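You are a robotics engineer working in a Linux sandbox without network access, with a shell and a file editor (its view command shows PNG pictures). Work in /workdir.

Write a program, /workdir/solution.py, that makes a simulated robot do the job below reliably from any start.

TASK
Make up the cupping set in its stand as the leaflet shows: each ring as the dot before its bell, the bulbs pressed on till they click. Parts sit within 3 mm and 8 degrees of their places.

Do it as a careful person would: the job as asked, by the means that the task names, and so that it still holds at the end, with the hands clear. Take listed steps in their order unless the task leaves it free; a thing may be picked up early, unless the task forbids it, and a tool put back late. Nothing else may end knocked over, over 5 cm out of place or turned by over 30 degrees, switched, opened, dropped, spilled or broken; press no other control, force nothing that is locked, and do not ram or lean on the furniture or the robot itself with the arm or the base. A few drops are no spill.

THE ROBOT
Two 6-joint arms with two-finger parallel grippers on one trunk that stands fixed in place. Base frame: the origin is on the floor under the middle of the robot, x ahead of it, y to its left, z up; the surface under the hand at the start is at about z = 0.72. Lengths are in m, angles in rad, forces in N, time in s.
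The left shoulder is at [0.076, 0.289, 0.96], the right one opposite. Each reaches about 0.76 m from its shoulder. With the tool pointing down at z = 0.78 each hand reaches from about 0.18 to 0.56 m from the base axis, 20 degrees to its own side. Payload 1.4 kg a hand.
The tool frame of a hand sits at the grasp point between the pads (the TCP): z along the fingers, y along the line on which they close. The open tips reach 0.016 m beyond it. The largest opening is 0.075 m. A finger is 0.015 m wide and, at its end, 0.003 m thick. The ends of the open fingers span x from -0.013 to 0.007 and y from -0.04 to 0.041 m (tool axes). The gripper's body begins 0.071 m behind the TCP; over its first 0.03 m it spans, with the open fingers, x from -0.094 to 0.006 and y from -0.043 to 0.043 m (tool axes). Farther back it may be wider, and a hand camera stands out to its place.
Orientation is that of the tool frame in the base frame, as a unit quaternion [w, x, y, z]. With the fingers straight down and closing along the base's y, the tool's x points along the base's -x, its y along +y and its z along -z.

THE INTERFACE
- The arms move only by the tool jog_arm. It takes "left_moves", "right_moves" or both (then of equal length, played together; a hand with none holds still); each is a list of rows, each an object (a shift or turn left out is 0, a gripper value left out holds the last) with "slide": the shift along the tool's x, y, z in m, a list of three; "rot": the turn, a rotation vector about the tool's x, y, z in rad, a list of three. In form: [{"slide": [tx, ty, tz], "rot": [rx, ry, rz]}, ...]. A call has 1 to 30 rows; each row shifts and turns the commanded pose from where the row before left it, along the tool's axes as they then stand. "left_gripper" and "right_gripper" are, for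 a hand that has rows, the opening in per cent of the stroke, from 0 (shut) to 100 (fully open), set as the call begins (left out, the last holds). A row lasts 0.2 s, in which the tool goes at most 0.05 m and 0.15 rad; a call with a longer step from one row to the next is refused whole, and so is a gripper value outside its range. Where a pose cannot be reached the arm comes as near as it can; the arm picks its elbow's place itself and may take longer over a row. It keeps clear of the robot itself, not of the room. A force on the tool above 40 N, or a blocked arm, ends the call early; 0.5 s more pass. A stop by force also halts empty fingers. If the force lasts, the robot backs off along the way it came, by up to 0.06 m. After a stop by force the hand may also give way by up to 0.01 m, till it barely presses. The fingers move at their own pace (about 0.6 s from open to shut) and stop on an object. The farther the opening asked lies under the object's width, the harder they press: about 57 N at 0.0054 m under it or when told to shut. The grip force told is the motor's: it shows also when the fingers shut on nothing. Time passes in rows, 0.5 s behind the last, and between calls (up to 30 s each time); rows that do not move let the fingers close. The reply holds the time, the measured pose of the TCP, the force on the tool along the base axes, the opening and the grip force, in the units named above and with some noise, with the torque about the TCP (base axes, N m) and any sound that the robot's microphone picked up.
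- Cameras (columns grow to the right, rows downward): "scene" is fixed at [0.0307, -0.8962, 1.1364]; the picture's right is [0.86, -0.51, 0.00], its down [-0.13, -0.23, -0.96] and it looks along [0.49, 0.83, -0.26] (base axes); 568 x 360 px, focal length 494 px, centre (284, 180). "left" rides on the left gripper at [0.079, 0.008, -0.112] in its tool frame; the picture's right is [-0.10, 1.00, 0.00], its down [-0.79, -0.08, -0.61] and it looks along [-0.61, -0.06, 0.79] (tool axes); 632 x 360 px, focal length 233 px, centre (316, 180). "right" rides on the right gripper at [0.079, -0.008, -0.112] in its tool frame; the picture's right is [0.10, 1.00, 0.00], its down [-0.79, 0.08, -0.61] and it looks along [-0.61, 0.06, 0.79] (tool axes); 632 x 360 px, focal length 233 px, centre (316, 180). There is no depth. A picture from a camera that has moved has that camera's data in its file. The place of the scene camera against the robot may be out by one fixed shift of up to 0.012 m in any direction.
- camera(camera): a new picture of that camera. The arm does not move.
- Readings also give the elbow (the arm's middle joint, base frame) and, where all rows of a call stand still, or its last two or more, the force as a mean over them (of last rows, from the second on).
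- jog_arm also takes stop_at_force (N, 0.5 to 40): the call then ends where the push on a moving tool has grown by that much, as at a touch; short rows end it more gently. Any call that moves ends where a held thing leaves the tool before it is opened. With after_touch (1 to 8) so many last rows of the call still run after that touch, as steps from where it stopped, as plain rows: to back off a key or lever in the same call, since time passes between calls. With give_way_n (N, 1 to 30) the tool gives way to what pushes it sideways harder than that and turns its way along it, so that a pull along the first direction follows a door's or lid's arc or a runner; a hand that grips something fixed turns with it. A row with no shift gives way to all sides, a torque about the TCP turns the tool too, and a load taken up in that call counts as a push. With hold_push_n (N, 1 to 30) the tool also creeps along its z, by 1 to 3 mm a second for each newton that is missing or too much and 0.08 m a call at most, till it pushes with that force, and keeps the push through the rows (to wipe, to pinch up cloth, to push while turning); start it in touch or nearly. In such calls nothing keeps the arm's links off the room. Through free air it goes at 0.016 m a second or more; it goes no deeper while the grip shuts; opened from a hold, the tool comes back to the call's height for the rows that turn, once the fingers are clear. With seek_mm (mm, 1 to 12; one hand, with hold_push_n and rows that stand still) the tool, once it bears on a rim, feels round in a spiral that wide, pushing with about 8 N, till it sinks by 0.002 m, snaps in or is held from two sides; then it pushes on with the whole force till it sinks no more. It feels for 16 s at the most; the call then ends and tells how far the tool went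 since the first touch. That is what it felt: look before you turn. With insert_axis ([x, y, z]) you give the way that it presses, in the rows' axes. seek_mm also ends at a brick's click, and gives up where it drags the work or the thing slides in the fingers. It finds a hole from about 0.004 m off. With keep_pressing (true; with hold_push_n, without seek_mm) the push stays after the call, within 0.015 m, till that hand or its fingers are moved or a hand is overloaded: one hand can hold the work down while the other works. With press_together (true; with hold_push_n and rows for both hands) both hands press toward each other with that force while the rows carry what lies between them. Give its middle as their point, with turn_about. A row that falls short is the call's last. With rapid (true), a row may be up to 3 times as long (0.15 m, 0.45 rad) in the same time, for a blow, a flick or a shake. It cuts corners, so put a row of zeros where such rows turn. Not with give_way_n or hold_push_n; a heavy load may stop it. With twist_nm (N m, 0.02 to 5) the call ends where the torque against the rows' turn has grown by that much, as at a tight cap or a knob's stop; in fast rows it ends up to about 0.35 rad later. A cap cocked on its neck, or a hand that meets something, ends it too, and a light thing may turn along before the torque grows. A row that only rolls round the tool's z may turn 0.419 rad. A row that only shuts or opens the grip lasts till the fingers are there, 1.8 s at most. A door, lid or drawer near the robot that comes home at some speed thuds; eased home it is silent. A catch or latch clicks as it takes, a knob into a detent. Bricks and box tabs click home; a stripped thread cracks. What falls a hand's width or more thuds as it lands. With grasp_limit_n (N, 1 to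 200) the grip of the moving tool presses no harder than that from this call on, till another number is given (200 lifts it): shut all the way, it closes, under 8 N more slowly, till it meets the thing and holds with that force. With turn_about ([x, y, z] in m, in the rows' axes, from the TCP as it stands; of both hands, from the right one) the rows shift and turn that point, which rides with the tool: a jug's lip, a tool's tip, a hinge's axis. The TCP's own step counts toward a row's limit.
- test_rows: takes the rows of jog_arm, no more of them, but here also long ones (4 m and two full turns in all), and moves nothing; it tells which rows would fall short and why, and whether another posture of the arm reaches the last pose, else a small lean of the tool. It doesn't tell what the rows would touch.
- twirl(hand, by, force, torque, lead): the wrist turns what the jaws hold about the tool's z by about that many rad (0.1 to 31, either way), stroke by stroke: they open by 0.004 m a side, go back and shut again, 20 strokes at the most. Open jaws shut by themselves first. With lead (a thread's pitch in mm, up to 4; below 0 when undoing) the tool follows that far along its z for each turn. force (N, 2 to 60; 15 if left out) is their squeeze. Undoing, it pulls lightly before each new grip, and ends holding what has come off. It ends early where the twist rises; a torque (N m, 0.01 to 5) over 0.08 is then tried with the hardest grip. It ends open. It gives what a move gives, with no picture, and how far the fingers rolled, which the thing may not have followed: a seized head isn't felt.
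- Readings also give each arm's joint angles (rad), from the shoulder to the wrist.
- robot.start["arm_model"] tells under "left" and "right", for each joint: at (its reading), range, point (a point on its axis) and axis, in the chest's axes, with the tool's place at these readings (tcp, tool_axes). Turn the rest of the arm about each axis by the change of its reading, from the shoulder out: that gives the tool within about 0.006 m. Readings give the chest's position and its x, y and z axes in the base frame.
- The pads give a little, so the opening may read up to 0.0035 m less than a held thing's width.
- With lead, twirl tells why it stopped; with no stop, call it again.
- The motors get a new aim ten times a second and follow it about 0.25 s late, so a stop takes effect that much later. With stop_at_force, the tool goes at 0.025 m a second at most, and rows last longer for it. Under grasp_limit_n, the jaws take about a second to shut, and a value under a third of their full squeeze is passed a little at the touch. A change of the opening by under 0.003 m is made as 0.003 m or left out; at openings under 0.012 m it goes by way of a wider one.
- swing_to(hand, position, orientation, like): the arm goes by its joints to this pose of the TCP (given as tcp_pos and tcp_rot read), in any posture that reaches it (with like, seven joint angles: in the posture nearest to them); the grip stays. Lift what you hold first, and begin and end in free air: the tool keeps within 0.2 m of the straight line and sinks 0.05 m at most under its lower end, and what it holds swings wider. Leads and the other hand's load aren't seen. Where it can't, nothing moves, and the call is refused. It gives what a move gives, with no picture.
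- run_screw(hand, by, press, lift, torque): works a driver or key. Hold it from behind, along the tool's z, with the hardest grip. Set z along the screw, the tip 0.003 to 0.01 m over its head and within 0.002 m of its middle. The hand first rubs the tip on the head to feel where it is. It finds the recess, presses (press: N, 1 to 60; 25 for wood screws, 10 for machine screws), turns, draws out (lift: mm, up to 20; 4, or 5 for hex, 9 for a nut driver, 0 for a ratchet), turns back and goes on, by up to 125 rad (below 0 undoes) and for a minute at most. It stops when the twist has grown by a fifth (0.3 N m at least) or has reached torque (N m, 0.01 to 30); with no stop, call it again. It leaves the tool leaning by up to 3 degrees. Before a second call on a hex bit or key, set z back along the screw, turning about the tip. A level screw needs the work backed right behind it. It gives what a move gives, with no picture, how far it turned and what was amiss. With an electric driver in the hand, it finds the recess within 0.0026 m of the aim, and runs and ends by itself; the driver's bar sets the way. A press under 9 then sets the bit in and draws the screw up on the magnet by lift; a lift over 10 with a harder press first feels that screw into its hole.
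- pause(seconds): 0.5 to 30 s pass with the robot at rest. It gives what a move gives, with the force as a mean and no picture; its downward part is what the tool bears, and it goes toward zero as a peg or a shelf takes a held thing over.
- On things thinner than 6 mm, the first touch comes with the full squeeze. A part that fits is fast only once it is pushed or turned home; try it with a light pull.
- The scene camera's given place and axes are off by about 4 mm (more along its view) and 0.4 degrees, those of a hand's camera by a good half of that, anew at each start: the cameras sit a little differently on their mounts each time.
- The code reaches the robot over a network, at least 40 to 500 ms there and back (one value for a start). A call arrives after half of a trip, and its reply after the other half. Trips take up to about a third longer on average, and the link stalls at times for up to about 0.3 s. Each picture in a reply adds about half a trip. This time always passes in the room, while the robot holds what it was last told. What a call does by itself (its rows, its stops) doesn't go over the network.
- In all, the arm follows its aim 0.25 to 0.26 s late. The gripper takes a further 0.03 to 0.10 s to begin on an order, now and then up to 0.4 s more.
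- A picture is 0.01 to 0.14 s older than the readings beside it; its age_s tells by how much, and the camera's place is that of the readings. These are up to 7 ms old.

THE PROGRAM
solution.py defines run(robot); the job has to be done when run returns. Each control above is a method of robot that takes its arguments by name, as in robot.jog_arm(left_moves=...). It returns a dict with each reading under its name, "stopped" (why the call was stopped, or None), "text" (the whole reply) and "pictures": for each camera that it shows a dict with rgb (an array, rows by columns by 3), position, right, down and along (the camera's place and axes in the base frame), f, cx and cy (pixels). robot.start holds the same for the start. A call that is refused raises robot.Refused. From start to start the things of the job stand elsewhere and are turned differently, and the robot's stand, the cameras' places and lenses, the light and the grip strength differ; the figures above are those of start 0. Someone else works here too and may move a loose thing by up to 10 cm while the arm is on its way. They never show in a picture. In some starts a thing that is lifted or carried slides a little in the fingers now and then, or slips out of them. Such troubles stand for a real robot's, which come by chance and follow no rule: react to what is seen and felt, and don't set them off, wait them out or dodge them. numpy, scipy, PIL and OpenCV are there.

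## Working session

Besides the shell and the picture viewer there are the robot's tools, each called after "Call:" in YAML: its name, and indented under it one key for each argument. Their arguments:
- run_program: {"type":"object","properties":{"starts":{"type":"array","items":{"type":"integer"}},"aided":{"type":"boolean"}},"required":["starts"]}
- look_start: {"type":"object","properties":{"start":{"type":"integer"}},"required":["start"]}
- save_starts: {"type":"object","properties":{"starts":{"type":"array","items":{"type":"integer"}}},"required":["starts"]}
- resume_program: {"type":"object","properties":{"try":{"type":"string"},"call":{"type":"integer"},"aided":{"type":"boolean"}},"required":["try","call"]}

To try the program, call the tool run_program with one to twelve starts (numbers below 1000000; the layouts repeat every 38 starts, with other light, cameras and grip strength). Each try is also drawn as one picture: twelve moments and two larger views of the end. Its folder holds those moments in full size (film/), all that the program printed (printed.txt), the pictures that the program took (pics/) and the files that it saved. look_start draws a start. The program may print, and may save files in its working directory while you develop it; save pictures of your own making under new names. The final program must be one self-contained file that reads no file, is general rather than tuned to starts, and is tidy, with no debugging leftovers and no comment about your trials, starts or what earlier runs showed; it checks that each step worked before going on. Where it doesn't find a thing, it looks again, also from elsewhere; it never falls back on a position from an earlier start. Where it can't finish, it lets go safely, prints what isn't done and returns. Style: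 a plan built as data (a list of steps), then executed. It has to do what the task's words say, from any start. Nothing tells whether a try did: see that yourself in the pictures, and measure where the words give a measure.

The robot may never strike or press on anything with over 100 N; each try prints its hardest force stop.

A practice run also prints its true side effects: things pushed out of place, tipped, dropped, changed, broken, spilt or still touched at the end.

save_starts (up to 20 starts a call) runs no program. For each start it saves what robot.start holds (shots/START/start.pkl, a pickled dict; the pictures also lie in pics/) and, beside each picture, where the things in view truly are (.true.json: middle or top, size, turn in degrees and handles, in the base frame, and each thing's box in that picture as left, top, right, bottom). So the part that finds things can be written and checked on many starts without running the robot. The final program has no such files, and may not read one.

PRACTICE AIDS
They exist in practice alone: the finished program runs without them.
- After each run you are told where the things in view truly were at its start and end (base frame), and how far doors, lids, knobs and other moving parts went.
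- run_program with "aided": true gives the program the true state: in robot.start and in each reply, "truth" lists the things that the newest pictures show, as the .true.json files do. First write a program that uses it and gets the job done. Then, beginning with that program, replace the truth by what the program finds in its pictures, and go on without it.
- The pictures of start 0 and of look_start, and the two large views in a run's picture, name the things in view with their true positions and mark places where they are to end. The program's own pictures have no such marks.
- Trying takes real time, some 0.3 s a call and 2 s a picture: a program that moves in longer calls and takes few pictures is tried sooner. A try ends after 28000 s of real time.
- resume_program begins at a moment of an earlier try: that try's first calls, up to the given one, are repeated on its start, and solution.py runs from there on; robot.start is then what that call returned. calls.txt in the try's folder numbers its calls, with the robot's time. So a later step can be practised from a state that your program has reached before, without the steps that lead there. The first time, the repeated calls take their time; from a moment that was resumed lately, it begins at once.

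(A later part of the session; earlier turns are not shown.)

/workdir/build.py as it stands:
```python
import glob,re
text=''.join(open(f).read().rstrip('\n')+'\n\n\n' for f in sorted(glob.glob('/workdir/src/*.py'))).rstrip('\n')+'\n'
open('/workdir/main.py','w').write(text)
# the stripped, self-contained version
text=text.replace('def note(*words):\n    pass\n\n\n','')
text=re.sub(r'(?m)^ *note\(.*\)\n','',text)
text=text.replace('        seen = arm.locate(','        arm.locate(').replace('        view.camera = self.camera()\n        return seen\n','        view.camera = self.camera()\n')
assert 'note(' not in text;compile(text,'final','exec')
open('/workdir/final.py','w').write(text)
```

```bash
cd /workdir && python build.py && python lint.py && wc -l final.py && cat src/f_plan.py
```

```text
unused def run
2072 final.py
# ---------------------------------------------------------------- room for the hand

# What lies beside the board and is to be left alone, as boxes and their tops: a dish, its towel and some leads.
BYSTANDERS = (((-.146, .026, .349, .521), .761), ((-.135, .015, .362, .51), .779), ((-.146, .3, -.6, -.316), .733))
SOCKET, SOCKET_Z = (.101, .123, .179, .201), BOARD_Z + .012


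class World:
    def __init__(self, parts):
        self.stand = np.eye(4)
        self.parts = parts
        self.mishaps = []  # arms, and poses of their fingers at which something went wrong

    def but(self, *parts):
        """A copy without these parts."""
        world = copy.copy(self)
        world.parts = [p for p in self.parts if p.pose is not None and p not in parts]
        return world

    def where(self, place):
        return self.stand @ place.pose if place.depth else place.pose

    def floor_distance(self, points):
        return np.minimum.reduce([points[..., 2] - TABLE_Z, box_distance(BOARD, BOARD_Z, points),
                                  box_distance(SOCKET, SOCKET_Z, points),
                                  box_distance(STAND, STAND_Z, in_frame(self.stand, points))])

    def thing_distance(self, points):
        gaps = np.minimum.reduce([(points - LEAFLET_FOOT) @ LEAFLET_FACE] + [box_distance(*b, points) for b in BYSTANDERS])
        for part in self.but().parts:
            near = np.all(abs(points - part.middle()) < .085, -1)
            gaps[near] = np.minimum(gaps[near], part.shape.distance(part.pose, points[near]))
        return gaps

    def room(self, tools, balls):
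        """The least gap between the balls of a hand at these poses and anything else.

        The heights of the table, board and stand are known so well that the fingertips may come nearer to them."""
        points, radii = carry(tools, balls[0]), balls[1]
        floor = self.floor_distance(points) - radii
        floor = np.where(radii < .005, floor * 4, floor)
        return np.minimum(floor, self.thing_distance(points) - radii).min(-1)

    def room_at(self, arm, q, balls):
        """The room that the balls of a hand and its wrist have at these joint angles."""
        return np.minimum(self.room(arm.tool_at(q), balls), self.room(arm.wrist_at(q), wrist_balls()))


# ---------------------------------------------------------------- choosing how to take a part

SPINS = pose(turn(2, np.arange(0, 360, 7.5) * DEG))
TILTS = np.arange(-105, 106, 5) * DEG
DEPTHS = (.004, .009, .0125)  # of the grip along the fingers, beyond the TCP
FINGER_GAP = .006
LEAST_ROOM = -.002  # the balls stand out from the hand by about that much
LIFT = .035
HARDEST_PUSH = 38
MOST_GIVE = .24  # how far the command may lie from the tool before the arm counts as blocked
TIP, BEYOND = 7 * DEG, .004  # how a part lands at a hole
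AWKWARD = 3.5  # from this cost on, a detour is looked for


@dataclass(eq=False)
class Hold:
    """A way to hold a part: the pose of the fingers and the point between them in its frame, and their opening."""
    tool: np.ndarray
    grip: np.ndarray
    width: float
    cost: float = 0.0


@dataclass(eq=False)
class Transfer:
    part: Part
    place: Place
    arm: Arm
    hold: Hold
    take: np.ndarray  # poses of the fingers
    leave: np.ndarray
    cost: float


def opening_for(world, tool, width):
    """How far to open the fingers round a part, so that they stay clear of it and of its neighbours."""
    gaps = np.linspace(.003, FINGER_GAP, 4)
    gap = max(gaps, key=lambda gap: min(gap, world.room(tool, hand_balls(width + 2 * gap))) + .1 * gap)
    return min(width + 2 * gap, FULL_OPENING)


@functools.cache
def holds_of(shape, to_fit):
    """The ways to hold a part; with `to_fit`, only those in which it can be fitted to its place."""
    holds = []
    for grip, tilt in itertools.product(shape.grips, TILTS):
        if to_fit and not grip.firm or abs(grip.skew) == 90 and tilt:
            continue
        point, width = UP * grip.height / 1000, 2 * grip.radius / 1000
        tools = pose(turn(0, grip.skew * DEG), point) @ tool_pose((0, 0, 0), 0, tilt) @ pose(p=-np.outer(DEPTHS, UP))
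        points, radii = hand_balls(width + .003)
        free = np.flatnonzero((shape.distance(np.eye(4), carry(tools, points)) - radii).min(1) > .0007)
        holds += [Hold(tools[k], point, width, grip.cost + 60 * DEPTHS[k]) for k in free]
    return holds


def towards_camera(tools):
    """The level direction in the plane of the fingers that points to the camera's side."""
    return np.cross(UP, unit(tools[..., :3, 1] * (1, 1, 0)))


def tipped(tools, foot, beyond):
    """The fingers' poses turned about a part's foot, so that its low edge is on the camera's side, and moved away."""
    back = towards_camera(tools)
    R = Rotation.from_rotvec(TIP * np.cross(UP, back)).as_matrix()
    return pose(R, foot - R @ foot - beyond * back) @ tools


def reach(world, arm, place, holds, wanted=None, pressing=False):
    """For each hold of a part in this place, the best pose of the fingers and what it costs (inf: none)."""
    P = world.where(place)
    tools = P @ SPINS @ np.array([h.tool for h in holds])[:, None]
    costs = np.full(tools.shape[:2], np.inf)
    which = np.nonzero((tools[..., 2, 2] < -.1) & (True if wanted is None else wanted[:, None]))
    q = arm.joints_for(tools[which])
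    slack = arm.slack(q)
    which, q, slack = tuple(w[slack > .02] for w in which), q[slack > .02], slack[slack > .02]
    if not len(q):
        return tools[:, 0], costs[:, 0]
    on_way = [shifted(tools[which], UP * rise) for rise in (0, .015, LIFT)]
    if place.hole:
        on_way.append(shifted(tipped(tools[which], P[:3, 3], BEYOND), UP * (place.depth + .002)))
    for poses in on_way[2:]:
        slack = np.minimum(slack, arm.slack(arm.joints_for(poses)) + .01)
    cost = np.zeros(len(q))
    if pressing:
        command = arm.leaning(q, -HARDEST_PUSH * UP)
        slack = np.minimum(slack, arm.slack(command) + .01)
        cost += 40 * np.maximum(0, norm(forward(command)[:, :3, 3] - forward(q)[:, :3, 3]) - MOST_GIVE + .03)
    for T in (T for other, T in world.mishaps if other is arm):
        cost += 2 * np.exp(-np.sum(((tools[which] - T) / (.5, .5, .5, .04)) ** 2, (1, 2)))
    widths, room = np.array([h.width for h in holds])[which[0]], world.room(arm.wrist_at(q), wrist_balls())
    for width, poses in itertools.product(set(widths), on_way):
        chosen = (widths == width) & (slack > .02) & (room > LEAST_ROOM)
        room[chosen] = np.minimum(room[chosen], world.room(poses[chosen], hand_balls(width + 2 * FINGER_GAP)))
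    lean = angle_between(tools[which][:, :3, 2], -UP)
    cost += np.maximum(0, 1 - room / .012) ** 2 * 3 + 800 * np.maximum(0, .002 - room)
    cost += np.maximum(0, 1 - slack / .15) ** 2 * 2 + 4 * np.maximum(0, -.6 - q[:, 2])
    if place.depth and not pressing:
        cost += 50 * np.maximum(0, STAND_Z + GRAZING - (tools[which] @ arm.hand_eye)[:, 2, 3])
    cost += lean ** 2 + .3 * q[:, 4] ** 2 + .1 * q[:, 5] ** 2
    costs[which] = np.where((slack > .02) & (room > LEAST_ROOM), cost, np.inf)
    best = np.arange(len(holds)), np.argmin(costs, 1)
    return tools[best], costs[best]


def transfers(world, arms, part, places):
    """The best way to bring the part to each of the places in one go."""
    holds, world = holds_of(part.shape, all(place.depth for place in places)), world.but(part)
    options = [[] for _ in places]
    for arm in arms:
        takes, take_costs = reach(world, arm, Place(part.pose), holds)
        for place, found in zip(places, options):
            leaves, costs = reach(world, arm, place, holds, np.isfinite(take_costs))
            costs = costs + take_costs + [h.cost for h in holds]
            k = np.argmin(costs)
            found.append(Transfer(part, place, arm, holds[k], takes[k], leaves[k], costs[k]))
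    return [min(found, key=lambda t: t.cost) for found in options]


def pressing_move(world, arms, part):
    """The best way to hold a part that sits in its place, to press it home."""
    holds, options = holds_of(part.shape, True), []
    for arm in arms:
        tools, costs = reach(world.but(part), arm, part.place, holds, pressing=True)
        options += [Transfer(part, part.place, arm, h, T, T, cost + h.cost) for h, T, cost in zip(holds, tools, costs)]
    return min(options, key=lambda t: t.cost)


def free_places(world, shape, R, near, count):
    """Some flat and roomy places on the ground for a part turned by R."""
    spots = level_grid((-.24, .07, -.22, .221), .02).reshape(-1, 3)
    spots[:, 2] = ground(spots, world.stand)
    flat = level_around(spots, .035 if R[2, 2] < .9 else shape.radius + .008, world.stand)
    lifted = spots + .02 * UP
    room = np.minimum(world.thing_distance(lifted), box_distance(STAND, 1, in_frame(world.stand, lifted)))
    costs = np.where(flat & (room > shape.radius + .02), norm(spots - near) - 4 * np.minimum(room, .07), np.inf)
    places = []
    while len(places) < count and np.isfinite(costs.min()):
        spot = spots[np.argmin(costs)]
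        places.append(Place(resting_pose(shape, spot, R, world.stand)))
        costs[norm(spots - spot) < .08] = np.inf
    return places


def stops_for(world, part):
    """Places on the ground to shift a part to: upright, and if it lies on its side, also lying and turned."""
    world = world.but(part)
    stops = free_places(world, part.shape, np.eye(3), part.middle(), 8)
    if part.pose[2, 2] < .5 and not part.shape.bore:
        for yaw in np.arange(0, 360, 60) * DEG:
            stops += free_places(world, part.shape, turn(2, yaw) @ part.pose[:3, :3], part.middle(), 3)
    return stops


def detour(world, later, arms, part, place):
    """The best way to a place by way of the ground: its first leg, and the cost of both.

    The second leg is made in the world as it is `later`."""
    best = None, np.inf
    for first in sorted(transfers(world, arms, part, stops_for(world, part)), key=lambda t: t.cost):
        if first.cost + .5 < best[1]:
            cost = first.cost + transfers(later.but(part), arms, Part(part.shape, first.place.pose), [place])[0].cost
            best = min(best, (first, cost), key=lambda b: b[1])
    return best


def easier_move(world, arms, direct):
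    """A move to make instead of an awkward one: the part by way of the ground, or a neighbour out of the way."""
    part, options = direct.part, [(direct, direct.cost - 1)]
    options.append(detour(world, world, arms, part, direct.place))
    for other in world.but(part).parts:
        if not other.place and norm(other.middle() - part.middle()) < .2:
            then = transfers(world.but(other), arms, part, [direct.place])[0].cost
            if then < direct.cost - 2:
                stops = [stop for stop in stops_for(world, other) if norm(stop.pose[:3, 3] - part.middle()) > .1]
                options += [(t, t.cost + then) for t in transfers(world, arms, other, stops)]
    return min(options, key=lambda o: o[1])[0]


def raised(arm, q, height):
    """Joint angles with the fingers near where q has them, but at least at this height."""
    T = arm.tool_at(q)
    outward = unit((T[:3, 3] - arm.base[:3, 3]) * (1, 1, 0))
    leans, pulls = (a.ravel() for a in np.meshgrid(np.arange(0, 50, 5) * DEG, np.arange(0, .08, .01)))
    turns = Rotation.from_rotvec(np.outer(leans, np.cross(outward, UP))).as_matrix()
    options = arm.joints_for(pose(turns @ T[:3, :3], T[:3, 3] + UP * max(0, height - T[2, 3]) - np.outer(pulls, outward)))
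    costs = np.where(arm.slack(options) > .03, leans + 10 * pulls, np.inf)
    return options[np.argmin(costs)] if np.isfinite(costs.min()) else q


def joint_path(waypoints):
    path = [waypoints[0]]
    for a, b in zip(waypoints, waypoints[1:]):
        path.extend(np.linspace(a, b, int(abs(b - a).max() / .06) + 2)[1:])


def route(world, arm, goal, balls):
    """Joint angles that lead from where the arm is to `goal`, no higher than the things between need."""
    best = None
    for height in (0, .80, .84, .87, .90, .93, .97):
        path = joint_path([arm.q, raised(arm, arm.q, height), raised(arm, goal, height), goal])
        tools = arm.tool_at(path)
        from_ends = np.minimum(norm(tools[:, :3, 3] - tools[0, :3, 3]), norm(tools[:, :3, 3] - tools[-1, :3, 3]))
        room = world.room_at(arm, path, balls)
        spare = (room - np.minimum(.02, min(room[0], room[-1]) - .002 + .25 * from_ends)).min()
        if best is None or spare > best[0]:
            best = spare, path
        if spare >= 0:
            break
    return best[1]


def viewpoint(world, arm, point, seen_from=(), lowest=0.0):
    """Joint angles from which the hand's camera sees the point well, and not as it did from `seen_from`."""
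    outward = point - arm.base[:3, 3]
    grid = np.meshgrid(np.arange(-75, 76, 15) * DEG, np.arange(-25, 56, 8) * DEG, (.17, .2, .23, .26, .3, .34))
    sideways, tilts, distances = (a.ravel() for a in grid)
    tools = tool_pose((0, 0, 0), np.arctan2(outward[1], outward[0]) + sideways, tilts)
    sight = tools[:, :3, :3] @ unit(np.array([-.33, 0, 1]))
    tools = shifted(tools, point - distances[:, None] * sight - tools[:, :3, :3] @ arm.hand_eye[:3, 3])
    q, balls = arm.joints_for(tools), hand_balls(FULL_OPENING)
    costs = 6 * distances + (angle_between(sight, -UP) - .35) ** 2 + .15 * sideways ** 2
    for place in seen_from:
        costs += 2 * np.maximum(0, 1 - angle_between(sight, point - place) / .6)
    usable = (arm.slack(q) > .05) & (carry(tools, balls[0])[..., 2].min(1) > lowest)
    usable[usable] = world.room_at(arm, q[usable], balls) > .02
    return q[usable][np.argmin(costs[usable])] if usable.any() else None
```

```bash
cd /workdir && cat src/g_job.py
```

```text
# ---------------------------------------------------------------- looking, taking and putting

# Ever wider searches: the points that the left hand looks at, the ground that is searched, and the spare spots.
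SURVEYS = ((((-.04, .03), (-.21, .09), (-.16, .27), (.02, .24), (.11, .17), (.11, .04)), (-.33, .17, -.42, .345), 2),
           (((-.28, .04), (-.28, .22), (-.12, .13), (-.04, .32), (.08, .30), (.06, .09)), (-.38, .18, -.42, .42), 3),
           (((-.3, .38), (-.22, .5), (-.12, .42), (-.02, .55), (.08, .42), (.1, .52)), (-.38, .2, -.62, .62), 6))
ABOVE_ALL = .87
# Shifts towards the camera's side and across its view, by which a place is felt for.
TRIES = np.array([(0, 0), (0, 0), (0, 1), (0, -1), (-1, 0), (1, 0), (0, 0), (-2, 0), (2, 0), (0, 0), (1, 1), (1, -1)])
PRESSING_SQUEEZE = 45
SEATED, TOO_DEEP = .0035, .005  # how far over and under its place a part may seem to bear
SNUG = .0115  # the last of the way onto a bell, on which a ring or bulb fits closely


def note(*words):
    pass


def nearest_spin(P, hold, tool):
    """The pose of the fingers on a part at P, in this hold, that is turned least from `tool`."""
    tools = P @ pose(turn(2, np.arange(0, 360, .25) * DEG)) @ hold
    return tools[np.argmax(np.einsum("nij,ij->n", tools[:, :3, :3], tool[:3, :3]))]


class Worker:
    def __init__(self, robot):
        self.world = World([Part(shape) for shape in [BOTTLE, MUSHROOM] + BELLS + RINGS + [BULB] * len(BELLS)])
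        self.arms = [Arm(robot, side) for side in SIDES]
        self.arm = self.arms[1]  # the one at work; the other is parked
        self.held = self.hold = self.in_hand = None
        self.origin = None  # the place from which the held part was taken
        self.glimpses = []  # the last looks at it: the opening, the way down in the tool frame, and marks on it
        self.wary = True  # whether any part that isn't in its place is a reason to look at all of them again

    # -- getting about

    def go(self, q, **options):
        arm = self.arm
        if np.isnan(q).any():
            raise Setback("a pose is out of reach")
        points, radii = hand_balls(max(arm.width, options.get("opening", 0)))
        if self.held:
            own, own_radii = self.held.shape.balls()
            points, radii = np.vstack([points, carry(self.in_hand, own)]), np.r_[radii, own_radii]
        path = joint_path([arm.q, q]) if arm.base is None else route(self.world.but(self.held), arm, q, (points, radii))
        arm.travel(path, rest=1, **options)

    def park(self):
        self.go(backward(tool_pose((.22, .11 * SIDES[self.arm.side], .01), 0, .15)))

    def use(self, arm):
        if arm is not self.arm:
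            self.park()
            self.arm = arm

    def lift(self, height):
        self.arm.lead = np.zeros(6)
        q = raised(self.arm, self.arm.q, self.arm.tool()[2, 3] + height)
        self.arm.jog([forward(q)], step=.012, rest=1)

    # -- looking

    def look(self, touching=False):
        arm, world = self.arm, self.world
        view = arm.picture(world.stand)
        if arm.base is None and not arm.find_stand(view):
            return None
        if self.held:
            self.held.pose = arm.tool() @ self.in_hand
        hidden = view.hidden.copy()
        for part in world.but().parts:
            for skin in part.shape.skins:
                view.paint(hidden, carry(part.pose, skin), 4)
        seen = arm.locate(view, hidden, touching)
        for part in world.parts:
            if part.place:
                part.pose = view.stand @ inv(world.stand) @ part.pose
        jump, world.stand = norm(difference(view.stand, world.stand) * np.repeat([1, .1], 3)), view.stand
        white = board_colour(view)
        if white is not None:
            arm.white = white if arm.white is None else .8 * arm.white + .2 * white
        sort_colours(view, arm.white if arm.white is not None else USUAL_BOARD)
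        note("look", view, seen, touching)
        if jump > .02:
            raise Setback("the stand has been moved")
        return view

    def look_at(self, point, views=(), lowest=0.0, opening=0.0):
        """A picture of a point, unlike the given ones; none if the arm at work can't get a view of it."""
        q = viewpoint(self.world, self.arm, point, [view.camera[:3, 3] for view in views], lowest)
        if q is None:
            return []
        self.go(q, opening=opening)
        return [self.look()]

    def get_bearings(self):
        """Finds the stand with the arm at work, from one of several places."""
        s = SIDES[self.arm.side]
        for x, y, heading, tilt in ((.32, -.2, -.2, .4), (.3, -.22, -.5, .45), (.36, -.15, -.1, .5), (.3, -.1, -.3, .3)):
            self.go(backward(tool_pose((x, y * s, .01), heading * s, tilt)), opening=0)
            view = self.look()
            if view:
                return view
        raise Setback("the stand can't be seen")

    def survey(self, points):
        """Pictures of these points and of their mirror images, each by the hand on its side."""
        views = []
        for arm in sorted(self.arms, key=lambda a: a is not self.arm):
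            self.use(arm)
            fingers, first = [], arm.base is None
            if first:
                views.append(self.get_bearings())
            for k, (x, y) in enumerate(points):
                point = np.array([x, y * SIDES[arm.side], BOARD_Z])
                new = self.look_at(point, views[-1:], ABOVE_ALL, FULL_OPENING if first and k < 3 else 0)
                views += new
                fingers += [(view, arm.width) for view in new if arm.width > .07]
            if first and fingers:
                arm.hand_eye = fit_fingers(fingers, MOUNTS[arm.side])
        return views

    def take_stock(self, guesses=()):
        """Finds all loose parts anew, also where the guesses have them. Returns the pictures."""
        placed = [part for part in self.world.parts if part.place]
        loose_parts = [part for part in self.world.parts if not part.place]
        views, guesses = [], list(guesses)
        for points, box, spare in SURVEYS:
            views += self.survey(points)
            guesses += [Part(part.shape, part.pose) for part in loose_parts if part.pose is not None]
            for part in loose_parts:
                part.pose = None
            find_parts(loose_parts, placed, views, guesses, box, spare)
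            note("stock", loose_parts)
            if all(part.pose is not None for part in loose_parts):
                break
        return views

    def first_look(self):
        """Parks one arm to make room for the other, and takes stock."""
        for _ in range(2):
            with contextlib.suppress(Setback):
                self.use(self.arms[0])
                return self.take_stock()
        raise Setback("the stand and its parts can't be made out")

    def check_loose_parts(self, view):
        """Makes sure that the loose parts which the view should show plainly are still there."""
        shifts = level_grid((-.004, .005, -.004, .005), .002).reshape(-1, 3)
        for part in self.world.but().parts:
            if self.wary and not part.place and norm(part.middle() - view.camera[:3, 3]) < .33:
                values, shares = contrasts(part.shape, view, part.pose, shifts, masked(view, part, self.world.parts)[1])
                if shares.min() > .6 and (values / shares).max() < CLEAR:
                    self.wary = False
                    raise Setback(f"the {part.shape.name} has been moved")

    def refit(self, part, views, search=False):
        """Follows a loose part in new pictures, of which the last counts most. With `search`, it may have rolled."""
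        sights = [masked(view, part, self.world.parts) for view in views]
        if not search and clarity(part.shape, part.pose, sights[-1:])[1] < .2:
            return
        for view in views[:-1]:
            view.blur = .002
        P, score = fit_resting(part.shape, part.pose, sights, .004 if search else .0015)
        for start in likeliest_poses(part.shape, part.middle(), views) if search else ():
            other, other_score = fit_resting(part.shape, start, sights)
            if other_score > score + .12:
                P, score = other, other_score
        clear, share = clarity(part.shape, P, sights[-1:])
        note("refit", part, P, score * 100, 100, (clear, share))
        if share > .3 and min(score, 2 * clear) < CLEAR:
            raise Setback(f"the {part.shape.name} isn't where it was")
        part.pose = P

    def look_in_hand(self):
        """Sees how the part sits between the fingers, in which it may have slid or turned."""
        arm, part = self.arm, self.held
        view = self.look()
        self.check_grip()
        tool, sight = arm.tool(), masked(view, part, self.world.parts)
        P = tool @ self.in_hand
        self.glimpses = [glimpse for glimpse in self.glimpses[-3:] if abs(glimpse[0] - arm.width) < .003]
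        if self.glimpses:
            ways = np.array([-UP, tool[:3, :3] @ self.glimpses[-1][1], tool[:3, 2]])
            marks, pivot = np.vstack([glimpse[2] for glimpse in self.glimpses]), carry(P, self.hold.grip[None])[0]
            P = slipped_pose(P, marks, *sight, pivot, tool[:3, 1], ways)
        part.pose = settled_pose(part.shape, P, sight, tool, self.hold.grip, arm.width)
        self.glimpses.append((arm.width, -tool[2, :3], marks_on(part.shape, part.pose, *sight)))
        self.in_hand = inv(tool) @ part.pose
        note("held", part, part.pose, 0, 0, clarity(part.shape, part.pose, [sight]))

    def check_grip(self):
        part = self.held
        if self.hold.width - self.arm.width > part.shape.give + .004:
            self.held = None
            raise Setback(f"the {part.shape.name} has left the fingers")

    def astray(self, part, views):
        """Where a part seems to be, if the views show that it doesn't sit in its place; else None."""
        P, depth = part.pose, part.place.depth
        sights = [masked(view, part, self.world.parts) for view in views]
        starts = [P, shifted(P, UP * depth / 2), shifted(P, UP * depth)]
        starts += [moved(starts[1], P[:3, 3], np.r_[0, 0, 0, 12 * DEG * axis]) for axis in circle(4)]
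        fits = []
        for k, start in enumerate(starts):
            found, _, fitting, in_sight = fit_part(part.shape, start, sights, loose(.003, .08), (.004, .003, .002, .0015))
            fits.append((match(part.shape, found, sights, fitting, in_sight) - .06 * (k > 0), found))
        score, found = max(fits, key=lambda fit: fit[0])
        clear, share = clarity(part.shape, found, sights)
        note("placed", part, found, score * 100, fits[0][0] * 100, (clear, share))
        missing = max(score, clear) < CLEAR / 2
        askew = norm(Part(part.shape, found).middle() - part.middle()) > .004 or found[2, 2] < np.cos(10 * DEG)
        fast = any(other.clicked and norm((other.pose - P)[:2, 3]) < .01 for other in self.world.parts)
        return found if share > .4 and (missing or askew and not fast) else None

    def check_placed(self, part, views):
        """Makes sure that a part sits in its place. In doubt it is looked at from other sides."""
        if not views or self.astray(part, views) is None:
            return
        for _ in range(2):
            views = views + self.look_at(part.middle(), views, opening=FULL_OPENING)
        found = self.astray(part, views)
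        if found is not None:
            part.pose, part.place, part.clicked = found, None, False
            raise Setback(f"the {part.shape.name} doesn't sit in its place")

    def check_stand(self, views):
        for part in self.world.parts:
            if part.place:
                self.check_placed(part, best_views(views, part.middle(), 4))

    # -- taking

    def grasp(self, transfer, squeeze):
        """Shuts the fingers on the part. Returns False instead if it lies otherwise than was planned for."""
        arm, part, hold, tool = transfer.arm, transfer.part, transfer.hold, transfer.take
        planned, opening = Part(part.shape, part.pose), opening_for(self.world.but(part), tool, hold.width)

        def room(tool):
            return self.world.but(part).room_at(arm, arm.joints_for(tool), hand_balls(opening))

        enough = min(room(tool), .009) - .003
        self.use(arm)
        views = self.look_at(part.middle(), opening=FULL_OPENING)
        if views and part.place:
            self.check_placed(part, views)
        elif views:
            self.check_loose_parts(views[0])
            self.refit(part, views, search=True)
        tool = nearest_spin(part.pose, hold.tool, tool)
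        if (norm(part.middle() - planned.middle()) > .006 or angle_between(part.pose[:3, 2], planned.pose[:3, 2]) > .25
                or not room(tool) > enough):
            return False
        self.go(raised(arm, arm.joints_for(tool), tool[2, 3] + .06), opening=min(opening + .01, FULL_OPENING))
        for heights in ((LIFT,), (.02, .004)):
            for height in heights:
                arm.edge_to(shifted(tool, UP * height), step=.012, opening=opening)
            views.append(self.look())
            if not part.place:
                self.refit(part, views)
            following = nearest_spin(part.pose, hold.tool, tool)
            tool = following if room(following) > enough else pose(tool[:3, :3], following[:3, 3])
        arm.settle(tool, .0012, .0015)
        note("at", arm.miss(tool) * 1000)
        if norm(arm.miss(tool)) > .004:
            raise Setback(f"the fingers don't get round the {part.shape.name}")
        arm.jog([], opening=0, rest=5, grasp_limit_n=squeeze)
        note("shut", arm.width, hold.width, arm.reply[arm.side + "_grip_force"], inv(arm.tool()) @ part.pose)
        if not -.002 < hold.width - arm.width < part.shape.give:
            raise Setback(f"the fingers missed the {part.shape.name}")
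        return True

    def take(self, transfer):
        part = transfer.part
        if not self.grasp(transfer, part.shape.squeeze):
            return False
        self.held, self.hold, self.in_hand = part, transfer.hold, inv(self.arm.tool()) @ part.pose
        self.origin, self.glimpses = Place(part.pose), []
        self.look_in_hand()
        self.lift(LIFT)
        self.look_in_hand()
        return True

    def release(self, part, width):
        self.arm.jog([], opening=opening_for(self.world.but(part), self.arm.tool(), width), rest=3)
        self.held = None
        self.lift(LIFT)

    # -- putting

    def height_over(self, goal):
        return -self.arm.miss(goal(0), self.in_hand[:3, 3])[2]

    def push(self, tool, force, step=.002):
        """Leads the fingers towards a pose, and has the held part's foot push with this force."""
        arm = self.arm
        arm.jog([arm.led(arm.leaning(arm.aim_for(tool), force, self.in_hand[:3, 3]))], step=step, rest=1)
        self.look(touching=True)

    def hover(self, tool):
        """Brings the held part to where `tool(0)` has it, as exactly as may be."""
        self.arm.edge_to(tool(.006), step=.005)
        self.look_in_hand()
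        self.arm.edge_to(tool(.002), step=.005)
        self.arm.settle(tool(0), .0008, .003, self.in_hand[:3, 3], 3)

    def lower(self, goal, height):
        """Lowers the held part from over this height till it bears on something. Returns its drift before it touched."""
        self.hover(lambda rise: goal(height + .004 + rise))
        self.arm.edge_to(goal(height - .001), 0, step=.002, rest=1)
        drift = np.clip(self.arm.miss(goal(0), self.in_hand[:3, 3]), -.002, .002) * (-1, -1, 0)
        self.push(goal(self.height_over(goal)), -1.5 * UP)
        for _ in range(5):
            before = self.height_over(goal)
            self.push(goal(before), -3 * UP)
            if not -TOO_DEEP < self.height_over(goal) < before - .001:
                break
        return drift

    def slide_in(self, goal, depth):
        """Lands the tipped part just beyond its hole, draws it back till its low edge catches, and rights it."""
        def leaning(height, beyond):
            return tipped(goal(height), carry(goal(height), self.in_hand[None, :3, 3])[0], beyond)

        radius = self.held.shape.profile[0, 1]
        self.hover(lambda rise: leaning(depth + radius * TIP + .003 + rise, BEYOND))
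        back = towards_camera(self.arm.tool()) * (2.4 if radius > .01 else 1.7)
        self.arm.edge_to(leaning(depth - .001, BEYOND), 0, step=.002)
        self.push(leaning(depth - .001, BEYOND), -.8 * UP)
        note("  landed", self.arm.miss(goal(depth), self.in_hand[:3, 3]) * 1000)
        self.push(leaning(depth - .002, 0), back - 1.2 * UP)
        note("  drawn", self.arm.miss(goal(depth), self.in_hand[:3, 3]) * 1000)
        self.push(goal(self.height_over(goal) - .001), back / 2 - 2 * UP, .003)
        for _ in range(4):
            before = self.height_over(goal)
            self.push(goal(before), -5 * UP, .004)
            note("  pushed", self.arm.miss(goal(0), self.in_hand[:3, 3]) * 1000)
            if not .002 < self.height_over(goal) < min(before - .001, depth - .003):
                break

    def put(self, place, leave):
        """Brings the held part to a place, feels its way in, and lets go of it there."""
        arm, part = self.arm, self.held
        shift, drifts, arm.clicked = np.zeros(3), [np.zeros(3)], False

        def goal(height):
            return shifted(nearest_spin(self.world.where(place), inv(self.in_hand), leave), UP * height + shift)

        self.go(raised(arm, arm.joints_for(leave), leave[2, 3] + place.depth + .03), step=.035)
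        self.look_in_hand()
        arm.edge_to(goal(place.depth + .016), step=.008)
        if place.depth > SNUG and not place.hole:
            arm.settle(goal(place.depth + .004), .001, .003, self.in_hand[:3, 3], 4)
        stuck = min(place.depth, SNUG)
        for back, across in TRIES[:5] * .002 if place.hole else TRIES * .001:
            way = towards_camera(arm.tool())
            shift = back * way + across * np.cross(UP, way) - np.mean(drifts, 0) * .7
            if place.hole:
                self.slide_in(goal, place.depth)
            else:
                drifts.append(self.lower(goal, stuck))
                note("  drift", drifts[-1] * 1000)
            stuck = self.height_over(goal)
            note("  bears", arm.miss(goal(0), self.in_hand[:3, 3]) * 1000)
            arm.edge_to(goal(stuck), 0, step=.006)
            if stuck < -TOO_DEEP and place.depth and not arm.clicked:
                raise Setback(f"there is nothing under the {part.shape.name}")
            if stuck < SEATED + .001 * (part.shape is BULB) or arm.clicked or not place.depth:
                break
            stuck = place.depth if place.hole else min(stuck, place.depth)
            arm.edge_to(goal(stuck + .012), 0, step=.005)
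        else:
            raise Setback(f"the {part.shape.name} doesn't go in")
        part.place, part.pose = place if place.depth else None, self.world.where(place)
        part.clicked = arm.clicked and part.shape is BULB
        self.release(part, self.hold.width)
        view = self.look()
        self.lift(.025)
        if part.place:
            self.check_placed(part, [view])
        self.wary = True

    def move(self, transfer):
        note("=====", transfer)
        if self.take(transfer):
            self.put(transfer.place, transfer.leave)

    def press(self, transfer):
        """Takes hold of a part in its place and presses it down, ever harder, till it clicks."""
        note("=====", transfer)
        arm, part = transfer.arm, transfer.part
        arm.clicked = False
        if not self.grasp(transfer, PRESSING_SQUEEZE):
            return
        q, foot = arm.q, in_frame(arm.tool(), part.pose[:3, 3])
        try:
            for force in range(8, HARDEST_PUSH + 1, 3):
                command = arm.led(arm.leaning(q, -force * UP, foot))
                if arm.clicked or norm(command[:3, 3] - forward(q)[:3, 3]) > MOST_GIVE:
                    break
                arm.jog([command], step=.005, rest=1)
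                note("  press", force, (arm.tool_at(arm.q) - arm.tool_at(q))[:3, 3] * 1000, np.array(arm.reply[arm.side + "_contact_force"]), arm.width)
            arm.jog([arm.led(q)], step=.008, rest=1)
        finally:
            part.clicked = arm.clicked
        self.release(part, transfer.hold.width)
        view = self.look()
        self.lift(.025)
        self.check_placed(part, [view])
        if not part.clicked:
            raise Setback(f"the {part.shape.name} doesn't click")

    # -- after a setback

    def set_down(self):
        """Puts the held part on the ground: upright if may be, else as it is held or where it came from."""
        part, world = self.held, self.world.but(self.held)
        hold = Hold(inv(self.in_hand), self.hold.grip, self.hold.width)
        places = [(0, place) for place in free_places(world, part.shape, np.eye(3), part.middle(), 8)]
        places += [(3, place) for place in free_places(world, part.shape, part.pose[:3, :3], part.middle(), 4)]
        options = []
        for dislike, place in places + [(1, self.origin)]:
            (leave,), (cost,) = reach(world, self.arm, place, [hold])
            options.append((cost + dislike, place, leave))
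        cost, place, leave = min(options, key=lambda option: option[0])
        if not np.isfinite(cost):
            raise Setback(f"there is no place for the {part.shape.name}")
        self.put(place, leave)

    def free_hand(self):
        """Sets down what the hand still holds, and lifts the open hand clear."""
        for _ in range(3):
            with contextlib.suppress(Setback):
                if self.held:
                    self.arm.jog([], rest=5)
                    self.check_grip()
                    self.lift(.04)
                    self.look_in_hand()
                    self.set_down()
        if self.held:
            points = carry(self.arm.tool() @ self.in_hand, self.held.shape.skin)
            with contextlib.suppress(Setback):
                self.lift(-(points[:, 2] - ground(points, self.world.stand)).min())
        self.release(self.held, max(self.arm.width, .036))
```

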